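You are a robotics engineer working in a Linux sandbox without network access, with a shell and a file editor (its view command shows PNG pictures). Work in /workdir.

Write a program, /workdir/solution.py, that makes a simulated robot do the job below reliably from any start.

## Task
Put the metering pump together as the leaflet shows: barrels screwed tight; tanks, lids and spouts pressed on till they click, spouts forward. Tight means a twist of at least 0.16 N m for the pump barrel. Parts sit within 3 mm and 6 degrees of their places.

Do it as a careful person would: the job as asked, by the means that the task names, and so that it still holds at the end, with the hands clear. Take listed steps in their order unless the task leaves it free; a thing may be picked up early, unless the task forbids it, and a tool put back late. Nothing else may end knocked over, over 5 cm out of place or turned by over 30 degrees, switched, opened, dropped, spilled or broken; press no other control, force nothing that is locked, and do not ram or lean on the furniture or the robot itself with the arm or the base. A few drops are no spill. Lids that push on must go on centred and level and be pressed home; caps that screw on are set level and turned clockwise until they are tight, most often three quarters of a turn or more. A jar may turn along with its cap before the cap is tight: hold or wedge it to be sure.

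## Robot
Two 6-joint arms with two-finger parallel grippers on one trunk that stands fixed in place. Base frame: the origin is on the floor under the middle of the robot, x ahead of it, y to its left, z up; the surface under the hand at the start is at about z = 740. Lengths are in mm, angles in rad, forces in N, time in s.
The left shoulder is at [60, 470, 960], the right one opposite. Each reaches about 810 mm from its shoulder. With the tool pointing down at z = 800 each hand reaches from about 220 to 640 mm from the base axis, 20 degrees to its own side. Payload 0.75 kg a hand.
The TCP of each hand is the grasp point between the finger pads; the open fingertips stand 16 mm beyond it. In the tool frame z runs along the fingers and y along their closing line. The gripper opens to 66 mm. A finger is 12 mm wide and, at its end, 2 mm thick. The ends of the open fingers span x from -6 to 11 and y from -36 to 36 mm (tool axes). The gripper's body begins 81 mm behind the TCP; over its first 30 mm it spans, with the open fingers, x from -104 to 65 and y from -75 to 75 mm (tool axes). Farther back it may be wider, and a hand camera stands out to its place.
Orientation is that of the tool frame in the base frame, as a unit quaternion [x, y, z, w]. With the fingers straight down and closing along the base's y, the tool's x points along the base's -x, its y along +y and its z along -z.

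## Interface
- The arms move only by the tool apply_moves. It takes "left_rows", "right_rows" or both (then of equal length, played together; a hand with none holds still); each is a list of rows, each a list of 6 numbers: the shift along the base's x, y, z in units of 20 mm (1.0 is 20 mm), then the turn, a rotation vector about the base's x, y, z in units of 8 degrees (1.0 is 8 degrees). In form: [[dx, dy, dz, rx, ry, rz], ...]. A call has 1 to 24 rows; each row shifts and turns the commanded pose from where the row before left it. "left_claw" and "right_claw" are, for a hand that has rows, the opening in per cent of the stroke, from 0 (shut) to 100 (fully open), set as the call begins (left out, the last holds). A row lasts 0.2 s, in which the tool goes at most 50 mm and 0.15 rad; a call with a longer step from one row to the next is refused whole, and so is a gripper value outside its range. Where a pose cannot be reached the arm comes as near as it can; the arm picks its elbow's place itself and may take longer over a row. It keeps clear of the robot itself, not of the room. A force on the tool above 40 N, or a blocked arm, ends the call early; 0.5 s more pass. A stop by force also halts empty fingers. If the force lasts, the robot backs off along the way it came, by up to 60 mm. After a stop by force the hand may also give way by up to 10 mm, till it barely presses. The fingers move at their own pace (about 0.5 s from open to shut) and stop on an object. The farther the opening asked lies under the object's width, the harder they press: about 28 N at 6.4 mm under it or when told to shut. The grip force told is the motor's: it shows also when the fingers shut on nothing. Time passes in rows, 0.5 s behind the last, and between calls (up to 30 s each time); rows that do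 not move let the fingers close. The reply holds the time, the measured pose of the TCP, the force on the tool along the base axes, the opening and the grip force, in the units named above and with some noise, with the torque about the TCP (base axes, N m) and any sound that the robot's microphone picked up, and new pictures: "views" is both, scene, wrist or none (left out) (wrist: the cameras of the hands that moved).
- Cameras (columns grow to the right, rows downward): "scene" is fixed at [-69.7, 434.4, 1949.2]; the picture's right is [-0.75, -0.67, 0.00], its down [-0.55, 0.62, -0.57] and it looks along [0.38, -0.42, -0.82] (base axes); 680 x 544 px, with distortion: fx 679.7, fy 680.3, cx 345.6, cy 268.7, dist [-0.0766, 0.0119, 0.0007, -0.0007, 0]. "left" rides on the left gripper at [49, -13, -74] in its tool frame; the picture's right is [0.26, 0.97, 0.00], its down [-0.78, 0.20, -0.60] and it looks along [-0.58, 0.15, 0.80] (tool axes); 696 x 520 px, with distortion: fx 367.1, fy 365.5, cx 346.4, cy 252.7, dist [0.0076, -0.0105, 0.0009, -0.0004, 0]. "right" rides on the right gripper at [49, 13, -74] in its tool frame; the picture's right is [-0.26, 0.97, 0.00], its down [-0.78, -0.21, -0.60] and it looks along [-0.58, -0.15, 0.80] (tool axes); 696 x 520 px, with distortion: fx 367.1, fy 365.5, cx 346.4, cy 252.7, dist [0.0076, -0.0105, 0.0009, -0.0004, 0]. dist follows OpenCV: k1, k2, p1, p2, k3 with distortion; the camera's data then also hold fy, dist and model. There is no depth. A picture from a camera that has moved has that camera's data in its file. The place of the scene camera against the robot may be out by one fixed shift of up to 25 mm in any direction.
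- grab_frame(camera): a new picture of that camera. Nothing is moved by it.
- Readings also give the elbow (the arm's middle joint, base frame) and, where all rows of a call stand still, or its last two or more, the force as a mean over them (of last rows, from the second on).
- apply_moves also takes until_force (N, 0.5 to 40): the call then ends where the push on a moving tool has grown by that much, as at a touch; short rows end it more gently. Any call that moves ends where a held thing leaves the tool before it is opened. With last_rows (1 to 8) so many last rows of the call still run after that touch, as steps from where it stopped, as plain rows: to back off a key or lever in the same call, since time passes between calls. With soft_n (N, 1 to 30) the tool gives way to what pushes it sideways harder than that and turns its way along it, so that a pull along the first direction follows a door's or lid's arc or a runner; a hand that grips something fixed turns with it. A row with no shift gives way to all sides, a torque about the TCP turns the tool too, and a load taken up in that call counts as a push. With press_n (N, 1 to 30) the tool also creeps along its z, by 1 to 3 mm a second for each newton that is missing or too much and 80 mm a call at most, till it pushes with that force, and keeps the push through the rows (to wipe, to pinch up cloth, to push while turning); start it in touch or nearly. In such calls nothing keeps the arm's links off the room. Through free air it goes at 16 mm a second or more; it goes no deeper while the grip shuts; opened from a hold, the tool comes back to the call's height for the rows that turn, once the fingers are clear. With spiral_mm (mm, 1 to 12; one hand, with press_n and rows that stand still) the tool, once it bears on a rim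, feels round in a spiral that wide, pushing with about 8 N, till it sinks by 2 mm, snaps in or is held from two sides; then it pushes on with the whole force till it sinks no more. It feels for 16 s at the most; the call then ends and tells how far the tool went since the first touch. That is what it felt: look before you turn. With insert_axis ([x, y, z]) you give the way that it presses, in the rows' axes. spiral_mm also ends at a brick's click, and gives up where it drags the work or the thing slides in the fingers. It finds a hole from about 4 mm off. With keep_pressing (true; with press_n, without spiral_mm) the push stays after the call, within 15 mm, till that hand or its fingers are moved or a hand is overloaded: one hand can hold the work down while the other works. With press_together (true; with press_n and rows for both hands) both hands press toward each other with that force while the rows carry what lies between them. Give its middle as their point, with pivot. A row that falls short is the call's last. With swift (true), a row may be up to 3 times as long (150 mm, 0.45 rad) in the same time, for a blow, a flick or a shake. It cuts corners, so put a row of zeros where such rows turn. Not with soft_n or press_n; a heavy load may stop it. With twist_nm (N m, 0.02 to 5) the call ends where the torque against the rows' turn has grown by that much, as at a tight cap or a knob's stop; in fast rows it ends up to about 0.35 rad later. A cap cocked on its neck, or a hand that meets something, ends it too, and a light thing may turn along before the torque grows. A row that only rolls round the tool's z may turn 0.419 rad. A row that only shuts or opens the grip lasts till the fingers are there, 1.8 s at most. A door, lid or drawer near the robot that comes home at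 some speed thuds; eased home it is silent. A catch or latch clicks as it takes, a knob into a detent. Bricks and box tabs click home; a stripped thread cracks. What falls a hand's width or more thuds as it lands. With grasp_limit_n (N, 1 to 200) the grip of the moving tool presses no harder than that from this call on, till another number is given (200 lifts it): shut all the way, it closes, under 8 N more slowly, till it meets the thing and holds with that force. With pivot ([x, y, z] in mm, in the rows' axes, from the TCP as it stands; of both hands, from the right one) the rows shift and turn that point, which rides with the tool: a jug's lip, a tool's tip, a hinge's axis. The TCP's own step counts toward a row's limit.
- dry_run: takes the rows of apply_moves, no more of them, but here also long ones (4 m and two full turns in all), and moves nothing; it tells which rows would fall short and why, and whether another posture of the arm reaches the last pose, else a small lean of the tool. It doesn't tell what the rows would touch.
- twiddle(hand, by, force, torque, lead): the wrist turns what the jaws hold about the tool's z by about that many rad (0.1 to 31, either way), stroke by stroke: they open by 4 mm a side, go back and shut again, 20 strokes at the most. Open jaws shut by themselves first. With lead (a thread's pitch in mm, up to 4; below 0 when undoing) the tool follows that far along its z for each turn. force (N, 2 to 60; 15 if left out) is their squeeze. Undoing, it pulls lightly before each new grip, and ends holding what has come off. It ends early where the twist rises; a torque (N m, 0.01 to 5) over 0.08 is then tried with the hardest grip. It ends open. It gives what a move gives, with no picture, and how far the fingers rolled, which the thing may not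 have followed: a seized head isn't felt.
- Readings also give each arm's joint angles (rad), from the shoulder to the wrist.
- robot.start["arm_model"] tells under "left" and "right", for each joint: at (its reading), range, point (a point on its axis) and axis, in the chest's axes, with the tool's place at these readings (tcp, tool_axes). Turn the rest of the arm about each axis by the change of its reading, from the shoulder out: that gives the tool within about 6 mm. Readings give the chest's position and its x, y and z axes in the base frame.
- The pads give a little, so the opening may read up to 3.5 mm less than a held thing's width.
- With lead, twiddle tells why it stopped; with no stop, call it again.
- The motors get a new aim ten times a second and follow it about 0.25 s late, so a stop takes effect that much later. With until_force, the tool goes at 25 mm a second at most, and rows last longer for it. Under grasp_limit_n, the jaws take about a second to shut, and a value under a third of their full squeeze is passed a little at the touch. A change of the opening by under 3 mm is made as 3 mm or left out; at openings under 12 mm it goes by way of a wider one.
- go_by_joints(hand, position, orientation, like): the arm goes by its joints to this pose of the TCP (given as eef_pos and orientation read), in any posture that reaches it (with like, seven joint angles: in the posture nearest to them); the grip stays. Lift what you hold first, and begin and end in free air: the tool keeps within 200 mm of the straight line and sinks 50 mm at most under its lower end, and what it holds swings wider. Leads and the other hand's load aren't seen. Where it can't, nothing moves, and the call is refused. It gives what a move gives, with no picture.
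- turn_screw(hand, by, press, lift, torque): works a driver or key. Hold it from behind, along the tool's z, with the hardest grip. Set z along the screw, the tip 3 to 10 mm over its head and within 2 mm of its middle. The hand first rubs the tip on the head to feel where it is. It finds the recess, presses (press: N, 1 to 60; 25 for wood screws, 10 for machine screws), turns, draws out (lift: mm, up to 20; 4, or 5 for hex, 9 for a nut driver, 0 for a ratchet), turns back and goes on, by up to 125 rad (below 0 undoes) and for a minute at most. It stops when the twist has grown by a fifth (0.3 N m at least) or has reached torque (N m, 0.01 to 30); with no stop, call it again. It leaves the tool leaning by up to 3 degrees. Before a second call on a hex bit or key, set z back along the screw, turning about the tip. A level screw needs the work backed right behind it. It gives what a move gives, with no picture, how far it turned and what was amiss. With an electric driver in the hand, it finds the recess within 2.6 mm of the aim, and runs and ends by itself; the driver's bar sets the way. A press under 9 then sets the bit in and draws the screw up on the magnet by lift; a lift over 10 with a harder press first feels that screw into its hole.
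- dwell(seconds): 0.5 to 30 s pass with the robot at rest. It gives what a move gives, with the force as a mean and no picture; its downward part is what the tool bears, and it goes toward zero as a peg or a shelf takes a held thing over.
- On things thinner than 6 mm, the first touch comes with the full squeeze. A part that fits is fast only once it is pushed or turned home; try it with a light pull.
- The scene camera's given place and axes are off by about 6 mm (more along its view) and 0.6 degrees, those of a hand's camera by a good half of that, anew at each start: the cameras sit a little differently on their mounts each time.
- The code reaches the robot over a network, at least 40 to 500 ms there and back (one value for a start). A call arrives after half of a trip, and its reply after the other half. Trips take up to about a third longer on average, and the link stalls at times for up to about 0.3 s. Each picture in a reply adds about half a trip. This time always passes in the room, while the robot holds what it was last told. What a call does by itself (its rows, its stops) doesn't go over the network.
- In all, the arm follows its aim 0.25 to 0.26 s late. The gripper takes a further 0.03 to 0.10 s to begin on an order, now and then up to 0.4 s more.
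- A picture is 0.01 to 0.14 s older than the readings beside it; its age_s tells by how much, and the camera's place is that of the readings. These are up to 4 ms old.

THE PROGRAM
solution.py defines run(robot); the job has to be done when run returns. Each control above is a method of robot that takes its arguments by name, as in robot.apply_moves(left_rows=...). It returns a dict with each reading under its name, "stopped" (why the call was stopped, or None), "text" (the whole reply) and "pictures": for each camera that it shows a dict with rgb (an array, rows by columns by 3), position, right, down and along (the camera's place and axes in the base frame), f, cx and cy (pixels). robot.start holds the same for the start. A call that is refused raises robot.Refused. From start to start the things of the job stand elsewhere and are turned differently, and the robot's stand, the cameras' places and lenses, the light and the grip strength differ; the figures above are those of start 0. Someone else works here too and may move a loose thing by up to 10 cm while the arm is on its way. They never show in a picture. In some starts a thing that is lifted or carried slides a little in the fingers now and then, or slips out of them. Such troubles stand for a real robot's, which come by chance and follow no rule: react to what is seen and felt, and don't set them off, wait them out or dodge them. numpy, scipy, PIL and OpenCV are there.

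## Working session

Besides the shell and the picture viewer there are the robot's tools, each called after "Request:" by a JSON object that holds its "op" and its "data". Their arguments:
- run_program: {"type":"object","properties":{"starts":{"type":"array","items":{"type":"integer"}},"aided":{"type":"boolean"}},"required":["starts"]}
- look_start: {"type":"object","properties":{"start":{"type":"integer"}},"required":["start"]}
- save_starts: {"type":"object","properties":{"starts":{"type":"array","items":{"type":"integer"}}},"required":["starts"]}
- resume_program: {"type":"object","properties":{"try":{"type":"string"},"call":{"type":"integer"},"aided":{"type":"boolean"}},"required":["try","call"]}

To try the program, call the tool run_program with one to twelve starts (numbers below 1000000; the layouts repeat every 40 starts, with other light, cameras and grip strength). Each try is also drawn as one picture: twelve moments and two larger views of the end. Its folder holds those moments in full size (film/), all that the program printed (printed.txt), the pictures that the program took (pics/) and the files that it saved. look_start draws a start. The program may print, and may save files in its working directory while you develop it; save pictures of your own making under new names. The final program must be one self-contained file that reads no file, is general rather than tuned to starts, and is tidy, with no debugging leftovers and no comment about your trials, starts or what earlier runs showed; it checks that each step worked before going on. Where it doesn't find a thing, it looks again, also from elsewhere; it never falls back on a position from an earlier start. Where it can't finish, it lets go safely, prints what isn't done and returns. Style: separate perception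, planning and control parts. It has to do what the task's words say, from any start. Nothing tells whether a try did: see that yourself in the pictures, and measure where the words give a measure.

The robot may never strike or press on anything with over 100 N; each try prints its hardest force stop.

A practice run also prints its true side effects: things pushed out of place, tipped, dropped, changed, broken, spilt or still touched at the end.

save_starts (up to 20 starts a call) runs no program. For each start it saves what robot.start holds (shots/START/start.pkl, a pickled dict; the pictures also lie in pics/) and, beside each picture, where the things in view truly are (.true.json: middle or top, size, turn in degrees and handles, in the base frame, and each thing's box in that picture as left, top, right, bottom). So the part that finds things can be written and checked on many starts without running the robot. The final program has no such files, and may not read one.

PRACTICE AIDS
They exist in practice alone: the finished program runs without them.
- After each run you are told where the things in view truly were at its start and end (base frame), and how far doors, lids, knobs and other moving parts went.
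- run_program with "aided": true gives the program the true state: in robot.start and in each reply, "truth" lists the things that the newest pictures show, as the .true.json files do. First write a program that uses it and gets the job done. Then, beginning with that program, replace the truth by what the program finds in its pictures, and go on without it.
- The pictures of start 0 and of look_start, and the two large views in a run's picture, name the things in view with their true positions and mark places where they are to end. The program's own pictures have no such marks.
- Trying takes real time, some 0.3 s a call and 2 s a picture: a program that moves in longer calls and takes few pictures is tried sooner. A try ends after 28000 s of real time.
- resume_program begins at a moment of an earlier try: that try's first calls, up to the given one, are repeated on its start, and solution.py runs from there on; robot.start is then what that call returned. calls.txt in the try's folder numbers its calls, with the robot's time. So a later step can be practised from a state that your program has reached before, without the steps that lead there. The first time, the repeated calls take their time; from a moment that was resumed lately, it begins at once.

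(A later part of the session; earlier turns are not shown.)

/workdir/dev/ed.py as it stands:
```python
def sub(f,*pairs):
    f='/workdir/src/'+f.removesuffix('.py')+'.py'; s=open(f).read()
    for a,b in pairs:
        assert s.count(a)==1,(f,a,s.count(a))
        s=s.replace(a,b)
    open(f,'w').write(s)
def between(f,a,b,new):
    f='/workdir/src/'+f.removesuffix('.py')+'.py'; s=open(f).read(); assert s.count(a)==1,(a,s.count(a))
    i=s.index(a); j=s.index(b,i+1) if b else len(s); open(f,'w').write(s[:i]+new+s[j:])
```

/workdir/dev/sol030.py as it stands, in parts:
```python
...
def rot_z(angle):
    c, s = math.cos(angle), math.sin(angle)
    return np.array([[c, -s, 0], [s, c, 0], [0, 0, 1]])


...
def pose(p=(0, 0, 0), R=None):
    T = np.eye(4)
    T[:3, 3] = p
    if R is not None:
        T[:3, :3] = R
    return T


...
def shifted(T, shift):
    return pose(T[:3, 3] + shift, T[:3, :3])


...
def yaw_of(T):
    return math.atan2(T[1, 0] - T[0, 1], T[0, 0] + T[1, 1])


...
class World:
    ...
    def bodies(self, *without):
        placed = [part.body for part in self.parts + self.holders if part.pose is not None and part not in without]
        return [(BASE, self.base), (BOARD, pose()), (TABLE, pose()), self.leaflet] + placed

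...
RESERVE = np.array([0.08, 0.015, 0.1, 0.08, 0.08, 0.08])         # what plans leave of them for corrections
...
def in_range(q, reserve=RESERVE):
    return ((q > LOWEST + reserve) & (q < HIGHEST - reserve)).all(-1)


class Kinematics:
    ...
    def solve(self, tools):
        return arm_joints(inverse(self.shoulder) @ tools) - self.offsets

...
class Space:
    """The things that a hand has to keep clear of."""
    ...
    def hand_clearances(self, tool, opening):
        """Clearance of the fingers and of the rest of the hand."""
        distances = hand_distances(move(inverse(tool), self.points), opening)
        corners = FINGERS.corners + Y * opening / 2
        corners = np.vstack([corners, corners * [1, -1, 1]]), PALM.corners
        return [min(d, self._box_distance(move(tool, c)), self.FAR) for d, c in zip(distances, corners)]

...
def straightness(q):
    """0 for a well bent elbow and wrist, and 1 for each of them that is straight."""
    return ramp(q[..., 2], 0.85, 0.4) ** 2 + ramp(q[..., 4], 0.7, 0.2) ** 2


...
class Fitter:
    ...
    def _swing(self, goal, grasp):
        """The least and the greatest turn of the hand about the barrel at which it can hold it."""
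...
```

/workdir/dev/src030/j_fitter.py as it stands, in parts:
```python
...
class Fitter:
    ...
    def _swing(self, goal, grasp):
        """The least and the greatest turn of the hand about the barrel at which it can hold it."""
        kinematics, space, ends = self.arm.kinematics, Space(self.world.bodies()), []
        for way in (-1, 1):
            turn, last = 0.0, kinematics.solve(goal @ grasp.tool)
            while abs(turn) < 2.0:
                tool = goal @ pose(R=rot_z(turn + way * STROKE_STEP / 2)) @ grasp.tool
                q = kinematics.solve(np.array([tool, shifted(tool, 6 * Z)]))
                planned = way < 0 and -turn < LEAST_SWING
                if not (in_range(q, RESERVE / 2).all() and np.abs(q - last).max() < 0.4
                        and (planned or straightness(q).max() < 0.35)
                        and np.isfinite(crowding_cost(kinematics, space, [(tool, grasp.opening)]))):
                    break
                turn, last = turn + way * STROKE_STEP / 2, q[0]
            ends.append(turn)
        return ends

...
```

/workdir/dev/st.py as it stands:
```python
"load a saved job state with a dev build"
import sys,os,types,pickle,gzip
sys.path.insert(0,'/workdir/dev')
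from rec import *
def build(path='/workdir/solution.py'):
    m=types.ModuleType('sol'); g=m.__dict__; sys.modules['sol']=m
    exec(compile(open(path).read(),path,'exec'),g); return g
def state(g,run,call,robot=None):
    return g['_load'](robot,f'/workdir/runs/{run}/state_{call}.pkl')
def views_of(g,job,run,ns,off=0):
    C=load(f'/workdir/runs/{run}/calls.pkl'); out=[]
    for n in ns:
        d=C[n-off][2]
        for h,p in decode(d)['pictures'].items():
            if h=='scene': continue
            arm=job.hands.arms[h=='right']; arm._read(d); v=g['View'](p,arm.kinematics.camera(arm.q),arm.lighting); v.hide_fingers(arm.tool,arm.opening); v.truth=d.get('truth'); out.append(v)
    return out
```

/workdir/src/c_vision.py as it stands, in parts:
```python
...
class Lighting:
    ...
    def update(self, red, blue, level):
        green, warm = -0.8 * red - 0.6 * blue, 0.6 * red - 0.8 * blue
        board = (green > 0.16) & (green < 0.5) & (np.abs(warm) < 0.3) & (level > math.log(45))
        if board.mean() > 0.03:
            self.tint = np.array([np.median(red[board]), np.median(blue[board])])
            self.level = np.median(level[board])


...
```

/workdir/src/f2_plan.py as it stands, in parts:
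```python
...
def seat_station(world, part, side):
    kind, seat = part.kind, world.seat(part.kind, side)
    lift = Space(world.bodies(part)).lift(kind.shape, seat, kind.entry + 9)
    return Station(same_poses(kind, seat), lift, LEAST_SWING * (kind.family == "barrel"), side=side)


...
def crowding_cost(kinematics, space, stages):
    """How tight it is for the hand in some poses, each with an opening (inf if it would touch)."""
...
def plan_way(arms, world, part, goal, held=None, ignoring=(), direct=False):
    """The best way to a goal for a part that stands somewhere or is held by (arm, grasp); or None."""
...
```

```bash
cd /workdir; sed -n 200,380p runs/030_start44/log.txt | cut -c1-170 | awk 'NR<60 || NR>120'
```

```text
[305]     lower 4.7 [ 0.16 -1.1   9.4 ] [-10.    5.4   7.1] 
[306]    held 0.8 69 [ 0.26  0.63  0.13  0.67 -0.35  0.  ] | moved 0.79 70 [ 0.25  0.6   0.16  0.43 -0.28 -0.08]
[306]    base 0.87 167 [ 0.23 -0.01 -0.15  0.   -0.03 -0.01]
[306]    standing 0.79 68 [ 0.02  0.03 -0.01 -0.01 -0.01 -0.  ]
[306]    missed [ 0.21 -0.42  9.6 ]
[309]     settle [ 0.91 -0.48 -0.92] [-0.14  0.09 -0.15]
[310]     settle [-0.25 -0.04  0.58] [-0.08  0.15  0.01]
[311]     lower 10.6 [ 0.71  1.04 10.7 ] [-11.5   4.9   3.6] 
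[312]     lower 8.6 [ 0.82  0.66 10.57] [-6.7  2.6  4.3] 
[313]     lower 6.6 [ 0.66 -0.03 10.14] [-12.8   5.3   7.5] 
[314]    held 0.77 68 [ 0.02  0.04  0.02 -0.03 -0.01  0.  ] | moved 0.81 71 [ 0.01  0.01  0.05 -0.3   0.07 -0.03]
[314]    base 0.83 160 [-0.4  -0.05  0.03 -0.01 -0.01  0.01]
[314]    standing 0.78 68 [-0.02 -0.01 -0.06  0.22 -0.03 -0.  ]
[314]    missed [ 1.07 -0.05 10.03]
[317]     settle [ 0.92 -0.25  0.92] [ 0.07 -0.09 -0.05]
[318]     settle [-0.31 -0.59  0.96] [ 0.17 -0.18 -0.14]
[319]     settle [-0.12 -0.16 -0.59] [ 0.17 -0.24 -0.22]
[320]     lower 9.4 [ 1.4  -0.26 10.69] [-6.4  2.8  4.2] 
[321]     lower 7.4 [ 1.5  -0.34 10.71] [-7.9  4.8  5.6] 
[322]     lower 5.4 [ 1.55 -0.36 10.62] [-8.9  5.7  7.9] 
[323]    held 0.79 70 [ 0.    0.01  0.09 -0.09 -0.01  0.  ] | moved 0.8 71 [ 0.02  0.03  0.07  0.   -0.04  0.02]
[323]    base 0.84 161 [ 0.31 -0.05  0.17 -0.01 -0.    0.01]
[323]    standing 0.81 71 [-0.05 -0.05 -0.1   0.27 -0.02 -0.  ]
[323]    missed [ 1.22 -0.42 10.32]
[326]     settle [-0.42 -0.7   0.66] [-0.07 -0.23 -0.28]
[327]     settle [-0.18 -0.17  0.54] [-0.06 -0.2  -0.15]
[328]     lower 10.5 [-1.25  0.32 10.71] [-6.8  2.4  1.7] 
[329]     lower 8.5 [-0.69  0.47  9.44] [-5.4  2.6  2.2] 
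[330]     lower 6.5 [-0.64  0.46  7.6 ] [-6.1  3.1  1.8] 
[331]     lower 4.5 [-0.28  0.62  6.02] [-5.4  2.   1.9] 
[332]     lower 2.5 [0.32 1.1  5.29] [-5.8  3.3  4.2] 
[333]     lower 0.5 [0.37 1.1  5.2 ] [-8.1  6.   7.3] 
[335]     regrip [-0.76  1.01  0.06  0.02 -0.15 -0.21]
[338]     turn 5 torque 0.07 [0.04 0.19 5.43] [-9.1  4.8  5.4] 31.5 
[340]     regrip [-1.05 -0.98 -1.09 -0.22  0.42 -0.14]
[343]     turn 10 torque -0.01 [-0.86 -0.17  3.95] [-10.2   3.8   2.1] 31.5 
[345]     regrip [0.49 0.87 0.7  0.08 0.25 0.08]
[348]     turn 15 torque 0.09 [0.38 0.55 5.57] [-11.2   5.9   5.3] 32.1 
[350]     regrip [ 0.96 -0.4   0.31 -0.09 -0.01  0.05]
[353]     turn 20 torque 0.00 [-0.12  0.18  4.39] [-10.    3.9   3.7] 31.7 
[355]     regrip [-0.16 -0.3  -0.26 -0.03 -0.01  0.1 ]
[358]     turn 25 torque 0.02 [-0.44 -0.07  4.54] [-10.3   4.2   3.8] 31.2 
[360]     regrip [-0.53  0.09 -0.44  0.21 -0.22 -0.07]
[363]     turn 30 torque -0.01 [-0.42 -0.01  4.31] [-10.1   4.1   4.1] 31.2 
[365]     regrip [ 0.02  0.4   0.08 -0.08  0.09  0.09]
[368]     turn 35 torque 0.04 [-0.47  0.36  4.72] [-11.5   6.6   6. ] 31.2 
[370]     regrip [ 0.19  0.25 -0.24 -0.07  0.05 -0.12]
[373]     turn 40 torque -0.03 [-0.18  0.54  4.37] [-11.7   5.    4. ] 31.7 
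[375]     regrip [ 0.25 -0.7   0.01 -0.03 -0.13 -0.11]
[378]     turn 45 torque 0.03 [-0.67 -0.34  4.43] [-9.3  3.6  3.2] 31.9 
[380]     regrip [-0.33  0.32  0.35  0.02 -0.12 -0.05]
[383]     turn 50 torque 0.04 [-0.11  0.19  4.82] [-11.8   5.3   4.8] 31.9 
[385]     regrip [ 0.14  0.16  0.01  0.12 -0.1   0.09]
[388]     turn 55 torque -0.01 [-0.11  0.36  4.58] [-9.5  5.4  3.9] 31.5 
[390]     regrip [ 0.36 -0.08 -0.31  0.03  0.15  0.18]
[393]     turn 60 torque -0.01 [-0.23  0.26  4.09] [-9.6  3.1  4.3] 31.2 
[395]     regrip [-0.28  0.29  0.43 -0.07  0.06  0.08]
[398]     turn 65 torque 0.03 [-0.37  0.27  4.89] [-11.6   4.9   6. ] 31.2 
[400]     regrip [-0.32 -0.26 -0.07 -0.03 -0.08  0.02]
[555]     regrip [-0.24  0.    0.03  0.    0.04 -0.12]
[558]     turn 225 torque -0.03 [-0.51  0.08  3.71] [-11.7   4.6   3. ] 31.2 
[560]     regrip [-0.23 -0.88  0.09  0.06  0.02  0.04]
[563]     turn 230 torque -0.07 [-0.81 -0.67  4.05] [-11.4   5.1   3.3] 31.2 
[565]     regrip [ 0.3   0.87  0.11 -0.01 -0.15 -0.07]
[568]     turn 235 torque 0.02 [0.15 0.81 3.9 ] [-12.2   8.6   3.5] 31.9 
[570]     regrip [ 1.09 -0.75 -0.82  0.16 -0.18 -0.04]
[573]     turn 240 torque 0.04 [-0.53 -0.36  3.05] [-7.8  1.8  0.4] 31.7 
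[575]     regrip [-0.94  0.38  0.65 -0.07  0.23 -0.19]
[578]     turn 245 torque 0.06 [-0.34 -0.2   4.71] [-10.1   4.2   3.3] 31.5 
[580]     regrip [ 0.36 -0.08 -0.34 -0.07 -0.07  0.07]
[582] TROUBLE the blue barrel did not go home
      t=1082 real=1272 cpu=107
[584] ===== blue barrel 1 0.0 [('left', 0, 32.5, [-18, 45, 33]), ('left', 0, 32.5, [-17, 44, 29])]
      t=1086 real=1274 cpu=107
[587]       TRUTH pump barrel [-18, 45, 63] foot 34.0 tilt 0 yaw 173
[587]    refit blue barrel 0.81 0.85 56 True [ 0.14 -0.06  0.45 -0.01 -0.05  0.  ]
[587]    refit resin tank 0.63 0.89 101 False [-0.15 -0.02  0.02  0.09 -0.03  0.  ]
[590]    refit blue barrel 0.47 0.54 77 True [ 0.07 -0.17  0.76 -0.04  0.12 -0.  ]
[592]    reached [-0.29 -0.24 -0.6   0.03  0.16 -0.36]
[594]    shut 31.9 32.5 28.9 [-0.01  0.18 -0.91  0.01  0.13 -0.36]
[595]    standing 0.51 48 [-0.13  0.06  0.18  0.01 -0.17  0.  ]
[596]     turn 30 torque 0.09 [-0.09  0.23  4.39] [-8.9  9.6  3.8] 31.9 
[597]     turn 60 torque 0.05 [-0.07  0.29  4.1 ] [ 6.2 -5.9 -1.1] 31.9 
[598]     turn 90 torque 0.00 [0.01 0.43 3.79] [ 6.8 -5.6 -3.5] 31.9 
[599]     turn 115 torque 0.02 [0.05 0.33 3.69] [ 8.  -5.9 -1.7] 31.9 
[603]     regrip [-0.73 -0.03 -0.64  0.39  0.33 -0.04]
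[606]     turn 145 torque 0.02 [-0.21  0.22  3.48] [-10.3   8.3   1.3] 31.5 
[607]     turn 175 torque 0.04 [-0.08  0.29  3.51] [-9.8  8.1 -0.8] 31.5 
[608]     turn 205 torque 0.08 [-0.32  0.43  3.49] [-9.2  8.6 -0.4] 31.5 
[609]     turn 235 torque 0.07 [-0.32  0.36  3.35] [-8.3  9.2  0.3] 31.5 
[610]     turn 265 torque 0.09 [-0.23  0.24  3.36] [-10.    9.6   0.4] 31.5 
[611]     turn 295 torque 0.01 [-0.49  0.52  3.11] [ 5.2 -4.1 -0.4] 31.5 
[612]     turn 325 torque 0.08 [-0.29  0.21  2.9 ] [ 9.9 -9.7 -0.1] 31.5 
[613]     turn 345 torque 0.03 [-0.24  0.39  3.01] [ 9.9 -8.7  0.3] 31.5 
[617]     regrip [ 0.3  -0.05  0.96  0.07 -0.29  0.14]
[620]     turn 375 torque 0.02 [ 0.01 -0.26  4.61] [-7.8  5.9  2.5] 32.1 
[621]     turn 405 torque 0.04 [-0.55 -0.03  4.22] [-7.8  5.1  3.1] 32.1 
[622]     turn 435 torque 0.03 [-0.41  0.33  4.21] [-5.   4.2  3.8] 32.1 
[623]     turn 465 torque 0.01 [-0.63  0.78  4.01] [-11.6  10.2   1.7] 32.1 
[624]     turn 495 torque 0.04 [-0.41  0.67  3.76] [-11.   10.7   3.1] 32.1 
[625]     turn 525 torque 0.04 [-0.2   0.74  3.63] [ 8.2 -6.3  0.4] 32.1 
[626]     turn 555 torque 0.11 [0.28 0.64 3.52] [ 7.5 -5.7  0.2] 32.1 
[627]     turn 575 torque 0.09 [0.28 0.71 3.4 ] [ 4.  -3.6 -0.3] 32.1 
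[631]     regrip [-0.27 -0.64 -0.08  0.03  0.08  0.21]
[634]     turn 605 torque 0.08 [-0.17 -0.48  3.  ] [-9.5  7.7 -0.4] 31.7 
[635]     turn 635 torque 0.03 [-0.73 -0.35  2.89] [-7.8  4.7  1.9] 31.7 
[636]     turn 665 torque 0.03 [-0.41  0.16  2.8 ] [-8.7  8.3  1.5] 31.7 
[637]     turn 695 torque 0.02 [-0.16  0.19  2.74] [-8.8  8.1  2.4] 31.5 
[638]     turn 725 torque 0.08 [-0.15  0.18  2.65] [-3.1  4.5  3.7] 31.5 
[639]     turn 755 torque 0.02 [-0.17  0.4   2.4 ] [ 9.9 -7.7 -0.6] 31.5 
[640]     turn 785 torque 0.00 [0.06 0.17 2.11] [ 8.4 -8.2  0.5] 31.5 
[641]     turn 805 torque 0.06 [0.23 0.23 2.09] [ 8.5 -7.   0.6] 31.5 
[645]     regrip [-0.49  0.73  0.66  0.15  0.41 -0.16]
[648]     turn 835 torque 0.02 [0.15 0.77 2.13] [-10.3   8.9   1.9] 31.9 
[649]     turn 865 torque 0.24 [0.45 0.6  1.74] [-9.3  7.9  2.8] 31.9 
[652]     regrip [ 0.05 -0.32 -0.61  0.46  0.28 -0.04]
[655]     turn 895 torque 0.04 [-0.24 -0.26  0.71] [ 9.  -7.7 -0.8] 31.9 
[656]     turn 922 torque 0.23 [-0.81 -0.71  0.81] [ 9.5 -7.2 -0.4] 32.1 
[658]       TRUTH pump barrel [-18, 45, 59] foot 30.0 tilt 0 yaw 28
[658]    refit blue barrel 0.63 0.66 109 True [ 0.16  0.14 -0.23 -0.16 -0.17  0.  ]
```

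```bash
cd /workdir; cat src/f2_plan.py
```

```text
from f_space import *
# =============================================================================================
# Planning: grasps and transfers
# =============================================================================================

FULL_OPENING, PAD_MIDDLE, GRAZE = 66.0, 2.5, 3.0
RESCUE_COST = 10.0
LEAST_SWING = math.radians(45)      # of a stroke that screws a barrel in
TURNS = np.array([pose(R=rot_z(angle)) for angle in np.radians(np.arange(0, 360, 15))])


@dataclass(eq=False)
class Grasp:
    tool: np.ndarray        # in the part's frame
    pads: np.ndarray        # where they press, in tool axes
    width: float
    opening: float          # of the fingers on their way to and from the part
    back: np.ndarray        # how the open hand draws back to be clear of the part, in tool axes
    cost: float
    rescue: bool = False    # with the fingertips, which may graze the ground; only to bring a fallen part to a rest

    def standoff(self, tool):
        return tool @ pose(self.back)


@dataclass(eq=False)
class Station:
    """Where a part can be taken or left, in any of some poses that are as good as one another."""
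    poses: np.ndarray
    lift: float             # how far straight up the part has to go from there
    swing: float = 0.0      # how far clockwise the hand has to be able to turn it there
    cost: float = 0.0
    side: int = None        # of the pump, if this is a seat

    def stages(self, part_poses, grasp_tools):
        """The tool's poses while it holds the part here."""
        tools = part_poses @ grasp_tools
        turns = np.linspace(0, -self.swing, 4)[1:] if self.swing else []
        return [tools, pose(Z * self.lift) @ tools] + [part_poses @ pose(R=rot_z(a)) @ grasp_tools for a in turns]


def same_poses(kind, T):
    """The poses that cannot be told from one."""
    return T @ (TURNS if kind.round else TURNS[::12] if kind is YOKE else TURNS[:1])


def seat_station(world, part, side):
    kind, seat = part.kind, world.seat(part.kind, side)
    lift = Space(world.bodies(part)).lift(kind.shape, seat, kind.entry + 9)
    return Station(same_poses(kind, seat), lift, LEAST_SWING * (kind.family == "barrel"), side=side)


def rest_stations(world, part, ups):
    """Where a part can be left for a while on the free board, with one of some directions up."""
    kind, space, spots = part.kind, Space(world.bodies(part)), []
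    for up in ups:
        if up is Z:
            step, attitudes = (48, kind.resting(Z, 30)) if kind is SPOUT else (32, kind.resting(Z, 20)[:9])
            spots += itertools.product(range(-117, 180, step), range(-288, 289, step), attitudes)
        else:
            spots += itertools.product(range(-70, 150, 70), range(-315, 316, 70), kind.resting(up, 30))
    poses = (shifted(attitude, [x, y, 0]) for x, y, attitude in spots)
    return [Station(same_poses(kind, T), 20, cost=2 + (tilt_of(T) > 1 or kind.family == "piston")) for T in poses
            if (np.abs(move(T, kind.shape.surface)[:, :2] - [35, 0]) < [160, 430]).all()
            and space.part_clearance(kind.shape, shifted(T, Z * 19)) > 13.5]


def steady_ups(kind, T):
    """A part may be left upright and, if it is not upright now, on its nearest side."""
    side = max((up for up in kind.ups if abs(up[2]) < 0.5), key=lambda up: T[2, :3] @ up)
    return [Z] if tilt_of(T) < 0.7 else [Z, side]


def way_back(points, least, directions):
    """An opening, and a shift in one of some directions, that free the hand from a part's points; or None."""
    for opening, direction in itertools.product(np.minimum(least + np.array([0, 3, 8, 16]), FULL_OPENING), directions):
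        for distance in range(0, 130, 10):
            gap = min(hand_distances(points - direction * distance, opening))
            if gap > 18:
                return opening, direction * distance
            if gap < 3.5:
                break
    return None


def sight_cost(kind, azimuth, pitch):
    """The camera sees a held part best from below, and a spout's turn when its outlet is near but not in front."""
    cost = pitch ** 2 + 1.5 * min(max(-pitch, 0), 0.6)
    if kind is SPOUT:
        cost += 3 * math.sin(azimuth) ** 2 + 3 * (math.cos(azimuth) > 0.7 and -0.1 < pitch < 0.55)
    return cost


def grasps_at(kind, height, width, depth, play, azimuths, pitches, cost):
    """The grasps at one place of a part, with the fingers closing across its axis, that the hand has room for."""
    surface, pads = kind.shape.surface, np.array([PAD_MIDDLE, 0, depth])
    blurred = surface if kind.round else np.vstack([surface @ rot_z(-0.06), surface @ rot_z(0.06)])
    for azimuth, pitch in itertools.product(np.radians([0] if kind.round else azimuths), np.radians(pitches)):
        attitude = hand_attitudes([azimuth], [pitch])[0]
        tool = pose(Z * height - attitude @ pads, attitude)
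        fingers, palm = hand_distances(move(inverse(tool), blurred), width)
        directions = [unit(-attitude[:, 2] * [1, 0, 1]) @ attitude] * (math.cos(azimuth) > 0.9) + [-Z]
        if fingers > -0.8 and palm > 6 and (way := way_back(move(inverse(tool), surface), width + play, directions)):
            yield Grasp(tool, pads, width, *way, cost + sight_cost(kind, azimuth, pitch))


@functools.cache
def grasps_of(kind):
    azimuths = [-11, -6, 6, 11, *range(0, 360, 15)]
    pitches = [*range(-170, 181, 10), 35, 45, 55] if kind.round else [-45, -30, -15, 0, 15, 25, 35, 42, 50, 60, 75, 90, 110, 125]
    return [grasp for rank, grip in enumerate(kind.grips)
            for grasp in grasps_at(kind, *grip, kind.play, azimuths, pitches, 0.5 * rank)]


@functools.cache
def rescues_of(kind):
    pitches = [*range(30, 151, 15), *range(-150, -29, 15)] if kind.round else range(30, 151, 20)
    return [replace(grasp, rescue=True) for rank, place in enumerate(kind.rescues)
            for grasp in grasps_at(kind, *place, 15.5, 8, range(0, 360, 15), pitches, RESCUE_COST + rank)]


def reach_costs(kinematics, station, grasps):
    """For each grasp and each pose of the station, how awkward it is to reach (inf if it cannot be)."""
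    stages = station.stages(station.poses[None], np.array([grasp.tool for grasp in grasps])[:, None])
    stages.append(stages[0] @ np.array([pose(grasp.back) for grasp in grasps])[:, None])
    postures = kinematics.solve(np.array(stages))
    lowest = (stages[0][..., 2, :3] @ PALM.corners.T).min(-1) + stages[0][..., 2, 3]
    steady = (np.abs(postures - postures[0]) < 1.2 + station.swing).all((0, 3))
    fit = np.array([[station.side is None or not grasp.rescue] for grasp in grasps])
    return np.where(fit & steady & (lowest > TABLE_TOP), posture_cost(postures).max(0), np.inf)


def crowding_cost(kinematics, space, stages):
    """How tight it is for the hand in some poses, each with an opening (inf if it would touch)."""
    cost = 0.0
    for tool, opening in stages:
        q, (fingers, palm) = kinematics.solve(tool), space.hand_clearances(tool, opening)
        palm = min(palm, deck_gap(q) + 4)
        if fingers < 2 or palm < 7 or space.forearm_clearance(*kinematics.links(q)[1:]) < 10:
            return np.inf
        cost = max(cost, ramp(-fingers, -8, 0) + 2 * ramp(-palm, -20, -5))
    return cost


@dataclass
class Visit:
    """An arm with a grasp at a station."""
    arm: object
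    grasp: Grasp
    station: Station
    pose: np.ndarray        # of the part

    @property
    def tool(self):
        return self.pose @ self.grasp.tool

    @property
    def stages(self):
        """The poses that the hand goes through here, with its widest opening in each."""
        tool, lifted, *swung = self.station.stages(self.pose, self.grasp.tool)
        wide = shifted(tool, Z * GRAZE * self.grasp.rescue), self.grasp.standoff(tool), *swung
        return [(T, self.grasp.opening) for T in wide] + [(lifted, self.grasp.width)]

    @property
    def failures(self):
        """How often a step went wrong with this hand in nearly the same pose."""
        return sum(np.linalg.norm(difference(self.tool, tool) / [25, 25, 25, 0.3, 0.3, 0.3]) < 1 for tool in self.arm.failed)

    def clearance(self, space):
        kinematics = self.arm.kinematics
        return min(space.clearance(kinematics, kinematics.solve(tool), opening) for tool, opening in self.stages)


@dataclass
class Way:
    visits: list            # taking and leaving, in turn
    cost: float


class Transfer:
    """Finds how to bring a part to a goal, setting it down on the way where one grasp will not do."""

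    def __init__(self, arms, grasps, space, held=None):
        self.space, self.held = space, held
        self.grasps = {arm: grasps + ([held[1]] if held and held[0] is arm else []) for arm in arms}
        self.holds = [(arm, grasp) for arm in arms for grasp in self.grasps[arm]]
        self.grasp_costs = np.array([grasp.cost for _, grasp in self.holds])
        self.stations, self.costs, self.best, self.checked = [], [], np.zeros((0, len(self.holds))), set()

    def plan(self, start, goal, find_rests):
        """The part's best way, or None. The longer it searches, the more a better way has to gain."""
        self._add([start, goal])
        if self.held:
            self.best[0] = [0 if hold == self.held else np.inf for hold in self.holds]
        best = Way([], np.inf)
        for stops in range(3):
            if best.cost < 4.5 * stops:
                break
            if stops == 1:
                self._add(find_rests())
            gain = 0.0
            while (chain := self._cheapest_chain(stops, best.cost - gain)):
                cost, links = chain
                cost += sum(self._confirm(*link) for link in links[bool(self.held):])
                if cost < best.cost:
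                    best = Way([self._visit(*link) for link in links], cost)
                gain += 0.004
        return best if best.visits else None

    def _add(self, stations):
        costs = [np.vstack([reach_costs(arm.kinematics, station, grasps) for arm, grasps in self.grasps.items()])
                 for station in stations]
        self.stations += stations
        self.costs += costs
        self.best = np.vstack([self.best] + [cost.min(1) for cost in costs])

    def _cheapest_chain(self, stops, limit):
        """Its cost as far as it is known, and pairs of indices (station, hold) for each taking and leaving."""
        rests = self.best[2:]
        if stops and not len(rests):
            return None
        to_go, levels = self.best[1] + self.grasp_costs, []
        for _ in range(stops):
            leave = rests + to_go
            arrive = rests + (leave.min(1) + [station.cost for station in self.stations[2:]])[:, None]
            levels.insert(0, (arrive, leave))
            to_go = arrive.min(0) + self.grasp_costs
        hold = (self.best[0] + to_go).argmin()
        cost, links = self.best[0][hold] + to_go[hold], [(0, hold)]
        for arrive, leave in levels:
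            rest = arrive[:, hold].argmin()
            links += [(rest + 2, hold), (rest + 2, hold := leave[rest].argmin())]
        return (cost, links + [(1, hold)]) if cost < limit else None

    def _visit(self, station, hold):
        return Visit(*self.holds[hold], self.stations[station], self.stations[station].poses[self.costs[station][hold].argmin()])

    def _confirm(self, station, hold):
        """Adds crowding and failures to the cheapest ways to make a visit; gives how much its cost has risen."""
        costs, before = self.costs[station][hold], self.best[station, hold]
        while (key := (station, hold, costs.argmin())) not in self.checked and np.isfinite(costs.min()):
            self.checked.add(key)
            visit = self._visit(station, hold)
            costs[key[2]] += 0.7 * visit.failures ** 2 + crowding_cost(visit.arm.kinematics, self.space, visit.stages)
        self.best[station, hold] = costs.min()
        return costs.min() - before if np.isfinite(before) else np.inf


def plan_way(arms, world, part, goal, held=None, ignoring=(), direct=False):
    """The best way to a goal for a part that stands somewhere or is held by (arm, grasp); or None."""
    kind, space = part.kind, Space(world.bodies(part, *ignoring))
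    now = held[0].tool @ inverse(held[1].tool) if held else part.pose
    start = Station(same_poses(kind, now), space.lift(kind.shape, now, 25))
    grasps = grasps_of(kind) + (rescues_of(kind) if not held and tilt_of(now) > 0.5 else [])
    return Transfer(arms, grasps, space, held).plan(
        start, goal, lambda: [] if direct else rest_stations(world, part, steady_ups(kind, now)))


def plan_rest(arms, world, part, near, held=None, suits=lambda station: True):
    """The best way to one of the suitable rests that are nearest to a point; or None.

    A held part that cannot be brought to a steady pose is put down as it hangs.
    """
    now = held[0].tool @ inverse(held[1].tool) if held else part.pose
    for ups in [steady_ups(part.kind, now)] + [[now[2, :3]]] * bool(held):
        stations = sorted(rest_stations(world, part, ups), key=lambda station: np.linalg.norm(station.poses[0, :3, 3] - near))
        ways = (plan_way(arms, world, part, station, held, direct=True) for station in stations if suits(station))
        if found := list(itertools.islice(filter(None, ways), 20)):
            return min(found, key=lambda way: way.cost)
    return None


def plan_room(arms, world, part, goal):
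    """The loose part that is most in another's way, and a way for it to a rest where it is not; or None."""
    loose = [other for other in world.loose_parts() if other is not part and other.kind.family != "piston"]
    wanted = plan_way(arms, world, part, goal, ignoring=loose)
    if not wanted or not loose:
        return None

    def room(shape, T):
        space = Space([(shape, T)])
        return min(min(visit.clearance(space), space.part_clearance(part.kind.shape, visit.pose)) for visit in wanted.visits)

    blocker = min(loose, key=lambda other: room(*other.body))
    way = plan_rest(arms, world, blocker, blocker.centre, suits=lambda s: room(blocker.kind.shape, s.poses[0]) > 30)
    return way and (blocker, way)


def socket_viewpoint(kinematics, view, hover, opening, load, supports, bodies, mouth):
    """A tool pose above or beside a hovering one, from which most of a socket shows past the held part."""
    space, best = Space(bodies), (-np.inf, shifted(hover, 16 * Z))
    out = unit(-hover[:3, 0] * [1, 1, 0])
    for up, ahead, aside in itertools.product((16, 45), (0, -25, 25, -50, 50), (0, -45, 45)):
        shift = ahead * out + aside * np.cross(Z, out)
        tools = [shifted(hover, up * Z + share * shift) for share in (0, 0.5, 1)]
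        postures = kinematics.solve(np.array(tools))
        if in_range(postures).all() and min(space.clearance(kinematics, q, opening, load) for q in postures) > 16:
            others = bodies + [(load[0], tools[-1] @ load[1])]
            shows = outline_near(view, tools[-1] @ kinematics.mount, supports, others, mouth)
            best = max(best, (shows * (1 - (up + np.linalg.norm(shift)) / 170), tools[-1]), key=itemgetter(0))
    return best[1]
```

```bash
cd /workdir; ls runs/030_start44 | head -30; cat > /tmp/t.py <<'E'
import sys; sys.path.insert(0,'/workdir/dev')
from st import *
g=build(); globals().update({k:v for k,v in g.items() if k[0]!='_' and k not in('run','load')})
job=state(g,'030_start44',272); W=job.world; H=job.hands
arm=H.arm; kin=arm.kinematics
way=plan_way(H.arms,W,H.part,seat_station(W,H.part,1),(arm,H.grasp))
v=way.visits[1]; goal=v.pose
print(np.degrees(yaw_of(goal)), np.degrees(job.fitter._swing(goal,H.grasp)), np.degrees(job.fitter._swing(goal,H.planned)))
sp=Space(W.bodies())
for t in np.radians(np.arange(-60,31,5)):
    tool=goal@pose(R=rot_z(t))@H.grasp.tool
    q=kin.solve(np.array([tool,shifted(tool,6*Z)]))
    print(round(np.degrees(t)),in_range(q,RESERVE/2),straightness(q).round(2),crowding_cost(kin,sp,[(tool,H.grasp.opening)]),np.round(sp.hand_clearances(tool,H.grasp.opening),1),q[0].round(2))
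E
OMP_NUM_THREADS=1 timeout 300 python -u /tmp/t.py
```

```text
B.pkl
calls.pkl
calls.txt
film
film.png
log.txt
pics
printed.txt
solution.py
state_1008.pkl
state_1044.pkl
state_1061.pkl
state_1091.pkl
state_1105.pkl
state_111.pkl
state_1127.pkl
state_1141.pkl
state_115.pkl
state_1171.pkl
state_1184.pkl
state_1190.pkl
state_1277.pkl
state_1365.pkl
state_138.pkl
state_1444.pkl
state_1530.pkl
state_1618.pkl
state_1697.pkl
state_1783.pkl
state_1871.pkl
-120.07460224242719 [-45.   5.] [0. 5.]
-60 [False False] [nan nan] 0.0 [18.8 27.2] [-0.56   nan   nan   nan   nan   nan]
-55 [False False] [1. 1.] 0.0 [18.7 26.5] [-0.54  1.36  0.28 -0.63  2.24  2.34]
-50 [False False] [0.47 0.46] 0.0 [19.1 26.7] [-0.53  1.23  0.54 -0.62  2.09  2.37]
-45 [ True  True] [0.13 0.13] 0.0 [18.8 26.6] [-0.51  1.15  0.69 -0.65  1.99  2.36]
-40 [ True  True] [0.01 0.01] 0.0 [18.7 26.9] [-0.49  1.09  0.81 -0.67  1.9   2.35]
-35 [ True  True] [0. 0.] 0.0 [18.7 24.8] [-0.48  1.04  0.92 -0.7   1.82  2.33]
-30 [ True  True] [0. 0.] 0.13202586794042379 [18.7 19. ] [-0.46  0.99  1.02 -0.73  1.74  2.31]
-25 [ True  True] [0. 0.] 0.9018927482481672 [19.2 13.2] [-0.45  0.95  1.11 -0.77  1.66  2.3 ]
-20 [ True  True] [0. 0.] 1.4347232099559013 [18.6  9.2] [-0.43  0.9   1.2  -0.81  1.58  2.29]
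-15 [ True  True] [0. 0.] 1.609124382399259 [18.8  7.9] [-0.42  0.86  1.29 -0.85  1.5   2.28]
-10 [ True  True] [0. 0.] 1.625765807077145 [18.2  7.8] [-0.42  0.82  1.37 -0.89  1.42  2.27]
-5 [ True  True] [0. 0.] 1.6063973537732872 [15.1  8. ] [-0.41  0.78  1.45 -0.94  1.35  2.26]
0 [ True  True] [0. 0.] 1.6246775331497 [12.5  7.8] [-0.4   0.75  1.52 -0.99  1.27  2.26]
5 [ True  True] [0. 0.] 1.173766324211989 [13.1 11.2] [-0.4   0.71  1.6  -1.04  1.2   2.26]
10 [ True  True] [0. 0.] inf [14.9  6.4] [-0.4   0.68  1.67 -1.11  1.12  2.26]
15 [ True  True] [0. 0.] inf [18.4 -2.5] [-0.4   0.65  1.73 -1.17  1.05  2.27]
20 [ True  True] [0. 0.] inf [19.2 -6.4] [-0.41  0.62  1.8  -1.25  0.98  2.28]
25 [ True  True] [0. 0.] inf [ 18.6 -10.3] [-0.42  0.59  1.86 -1.33  0.91  2.3 ]
30 [ True  True] [0. 0.] inf [ 18.8 -10.9] [-0.43  0.56  1.92 -1.43  0.85  2.32]
```

```bash
cd /workdir; python - <<'E'
import sys; sys.path.insert(0,'dev')
from ed import *
sub('src/j_fitter.py',("""                if not (in_range(q, RESERVE / 2).all() and np.abs(q - last).max() < 0.4
                        and (planned or straightness(q).max() < 0.35)
                        and np.isfinite(crowding_cost(kinematics, space, [(tool, grasp.opening)]))):
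                    break
""","""                if not in_range(q, RESERVE / 2).all() or np.abs(q - last).max() > 0.4:
                    break
                if not planned and (straightness(q).max() > 0.35
                                    or np.isinf(crowding_cost(kinematics, space, [(tool, grasp.opening)]))):
                    break
"""))
E
grep -n "planned" src/j_fitter.py; grep -n "TROUBLE\|=====" runs/030_start47/log.txt | cut -c1-220; grep -n "TROUBLE" runs/030_start48/log.txt runs/030_start41/log.txt runs/030_start49/log.txt
```

```text
181:                planned = way < 0 and -turn < LEAST_SWING
183:                        and (planned or straightness(q).max() < 0.35)
249:            if hands.grasp is not hands.planned:
250:                hands.grasp = hands.planned
39:[116] ===== red barrel -1 0.1 [('right', 10, 28.5, [46, -297, 0]), ('right', 10, 28.5, [-18, -45, 30])]
50:[121] TROUBLE the red barrel is no longer where it was
53:[131] ===== red barrel -1 0.1 [('right', 10, 28.5, [1, -244, 0]), ('right', 10, 28.5, [-18, -45, 30])]
137:[244] ===== blue barrel 1 0.1 [('left', 10, 32.5, [33, 176, 0]), ('left', 10, 32.5, [-18, 45, 29])]
152:[263] TROUBLE the blue barrel slipped out of the fingers
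156:[272] ===== blue barrel 1 9.5 [('left', 80, 32.5, [-8, 109, 17]), ('left', 80, 32.5, [-18, 45, 29])]
179:[308] ===== blue barrel 1 3.5 [('left', 55, 32.5, [-53, 193, 17]), ('left', 55, 32.5, [-18, 45, 29])]
274:[465] ===== strainer -1 0.7 [('right', 20, 12, [29, -136, 0]), ('right', 20, 12, [52, -45, 29])]
316:[510] ===== strainer 1 2.4 [('right', 0, 12, [61, -376, 0]), ('right', 0, 12, [-117, -96, 0]), ('left', 20, 12, [-117, -96, 0]), ('left', 20, 12, [51, 44, 29])]
337:[538] ===== strainer 1 0.4 [('left', 20, 12, [-114, -94, 0]), ('left', 20, 12, [51, 44, 29])]
370:[576] ===== hardener tank -1 0.3 [('right', 30, 44, [140, -179, 0]), ('right', 30, 44, [51, -44, 29])]
430:[640] ===== resin tank 1 0.3 [('left', 30, 56, [144, 187, 0]), ('left', 30, 56, [51, 44, 29])]
445:[659] TROUBLE the resin tank slipped out of the fingers
449:[669] ===== resin tank 1 4.6 [('left', 70, 56, [55, 144, 27]), ('left', 70, 56, [51, 44, 29])]
627:[829] TROUBLE the resin tank did not go in
741:[934] ===== red lid -1 1.4 [('right', 30, 45.6, [117, -348, 0]), ('right', 30, 45.6, [53, -45, 119])]
774:[972] ===== blue lid 1 1.3 [('left', 20, 57.6, [156, 396, 0]), ('left', 20, 57.6, [52, 44, 118])]
812:[1010] ===== red piston -1 0.3 [('right', 10, 12, [-64, -259, 0]), ('right', 10, 12, [-17, -45, 40])]
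860:[1061] ===== blue piston 1 1.1 [('right', 30, 12, [-64, -199, 0]), ('right', 30, 12, [-17, 44, 40])]
918:[1118] ===== yoke 0 1.0 [('left', 25, 34, [34, 367, -1]), ('left', 25, 34, [-17, 0, 114])]
1011:[1200] ===== spout -1 2.6 [('left', 35, 20, [-3, 274, 0]), ('left', 35, 20, [-67, -20, 29])]
1051:[1249] ===== spout 1 5.7 [('left', 25, 20, [202, 321, -1]), ('left', 25, 20, [75, 240, 0]), ('left', 35, 20, [75, 240, 0]), ('left', 35, 20, [-66, 20, 29])]
1056:[1258] TROUBLE something is in the way to the spout
1063:[1346] TROUBLE the spout was not found
1071:[1448] TROUBLE the spout was not found
1079:[1523] TROUBLE the spout cannot be brought to its place
1085:[1582] TROUBLE the spout cannot be brought to its place
1094:[1692] TROUBLE the spout was not found
1101:[1786] TROUBLE the spout was not found
1109:[1888] TROUBLE the spout was not found
1119:[2006] TROUBLE the spout was not found
1128:[2116] TROUBLE the spout was not found
1134:[2175] TROUBLE the spout cannot be brought to its place
1142:[2277] TROUBLE the spout was not found
1149:[2371] TROUBLE the spout was not found
1154:[2422] TROUBLE the spout cannot be brought to its place
1163:[2532] TROUBLE the spout was not found
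1171:[2634] TROUBLE the spout was not found
1178:[2728] TROUBLE the spout was not found
1186:[2830] TROUBLE the spout was not found
1190:[2846] TROUBLE the spout cannot be brought to its place
1194:[2862] TROUBLE the spout cannot be brought to its place
1198:[2878] TROUBLE the spout cannot be brought to its place
1203:[2902] TROUBLE the spout cannot be brought to its place
runs/030_start48/log.txt:51:[116] TROUBLE the blue barrel slipped out of the fingers
runs/030_start48/log.txt:465:[677] TROUBLE a place is out of the left arm's reach
runs/030_start48/log.txt:626:[851] TROUBLE the red lid slipped out of the fingers
runs/030_start48/log.txt:852:[1101] TROUBLE the spout slipped out of the fingers
runs/030_start48/log.txt:857:[1118] TROUBLE the spout cannot be brought to its place
runs/030_start48/log.txt:861:[1134] TROUBLE the spout cannot be brought to its place
runs/030_start48/log.txt:878:[1168] TROUBLE the spout has slid in the fingers
runs/030_start48/log.txt:886:[1174] TROUBLE the spout has slid in the fingers
runs/030_start41/log.txt:50:[116] TROUBLE the blue barrel slipped out of the fingers
runs/030_start41/log.txt:591:[780] TROUBLE the spout is no longer where it was
runs/030_start41/log.txt:608:[810] TROUBLE the left arm was stopped (stopped in row 14 (left hand): the held thing left the tool; the commanded pose is now the measured one)
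runs/030_start41/log.txt:610:[810] TROUBLE the yoke slipped out of the fingers
runs/030_start41/log.txt:627:[832] TROUBLE the left arm was stopped (stopped in row 8 (left hand): the held thing left the tool; the commanded pose is now the measured one)
runs/030_start41/log.txt:629:[832] TROUBLE the yoke slipped out of the fingers
runs/030_start41/log.txt:755:[984] TROUBLE the left arm was stopped (out of reach)
runs/030_start41/log.txt:760:[990] TROUBLE the left arm was stopped (out of reach)
runs/030_start41/log.txt:765:[996] TROUBLE the left arm was stopped (out of reach)
runs/030_start41/log.txt:770:[1002] TROUBLE the left arm was stopped (out of reach)
runs/030_start41/log.txt:815:[1078] TROUBLE the spout is no longer where it was
runs/030_start41/log.txt:821:[1136] TROUBLE the spout cannot be brought to its place
runs/030_start41/log.txt:825:[1152] TROUBLE the spout cannot be brought to its place
runs/030_start49/log.txt:43:[95] TROUBLE the blue barrel is no longer where it was
runs/030_start49/log.txt:64:[122] TROUBLE the blue barrel slipped out of the fingers
runs/030_start49/log.txt:372:[510] TROUBLE the strainer is no longer where it wasTraceback (most recent call last):
  File "<stdin>", line 3, in <module>
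  File "/workdir/dev/ed.py", line 2, in sub
    f='/workdir/src/'+f.removesuffix('.py')+'.py'; s=open(f).read()
                                                     ~~~~^^^
FileNotFoundError: [Errno 2] No such file or directory: '/workdir/src/src/j_fitter.py'
```

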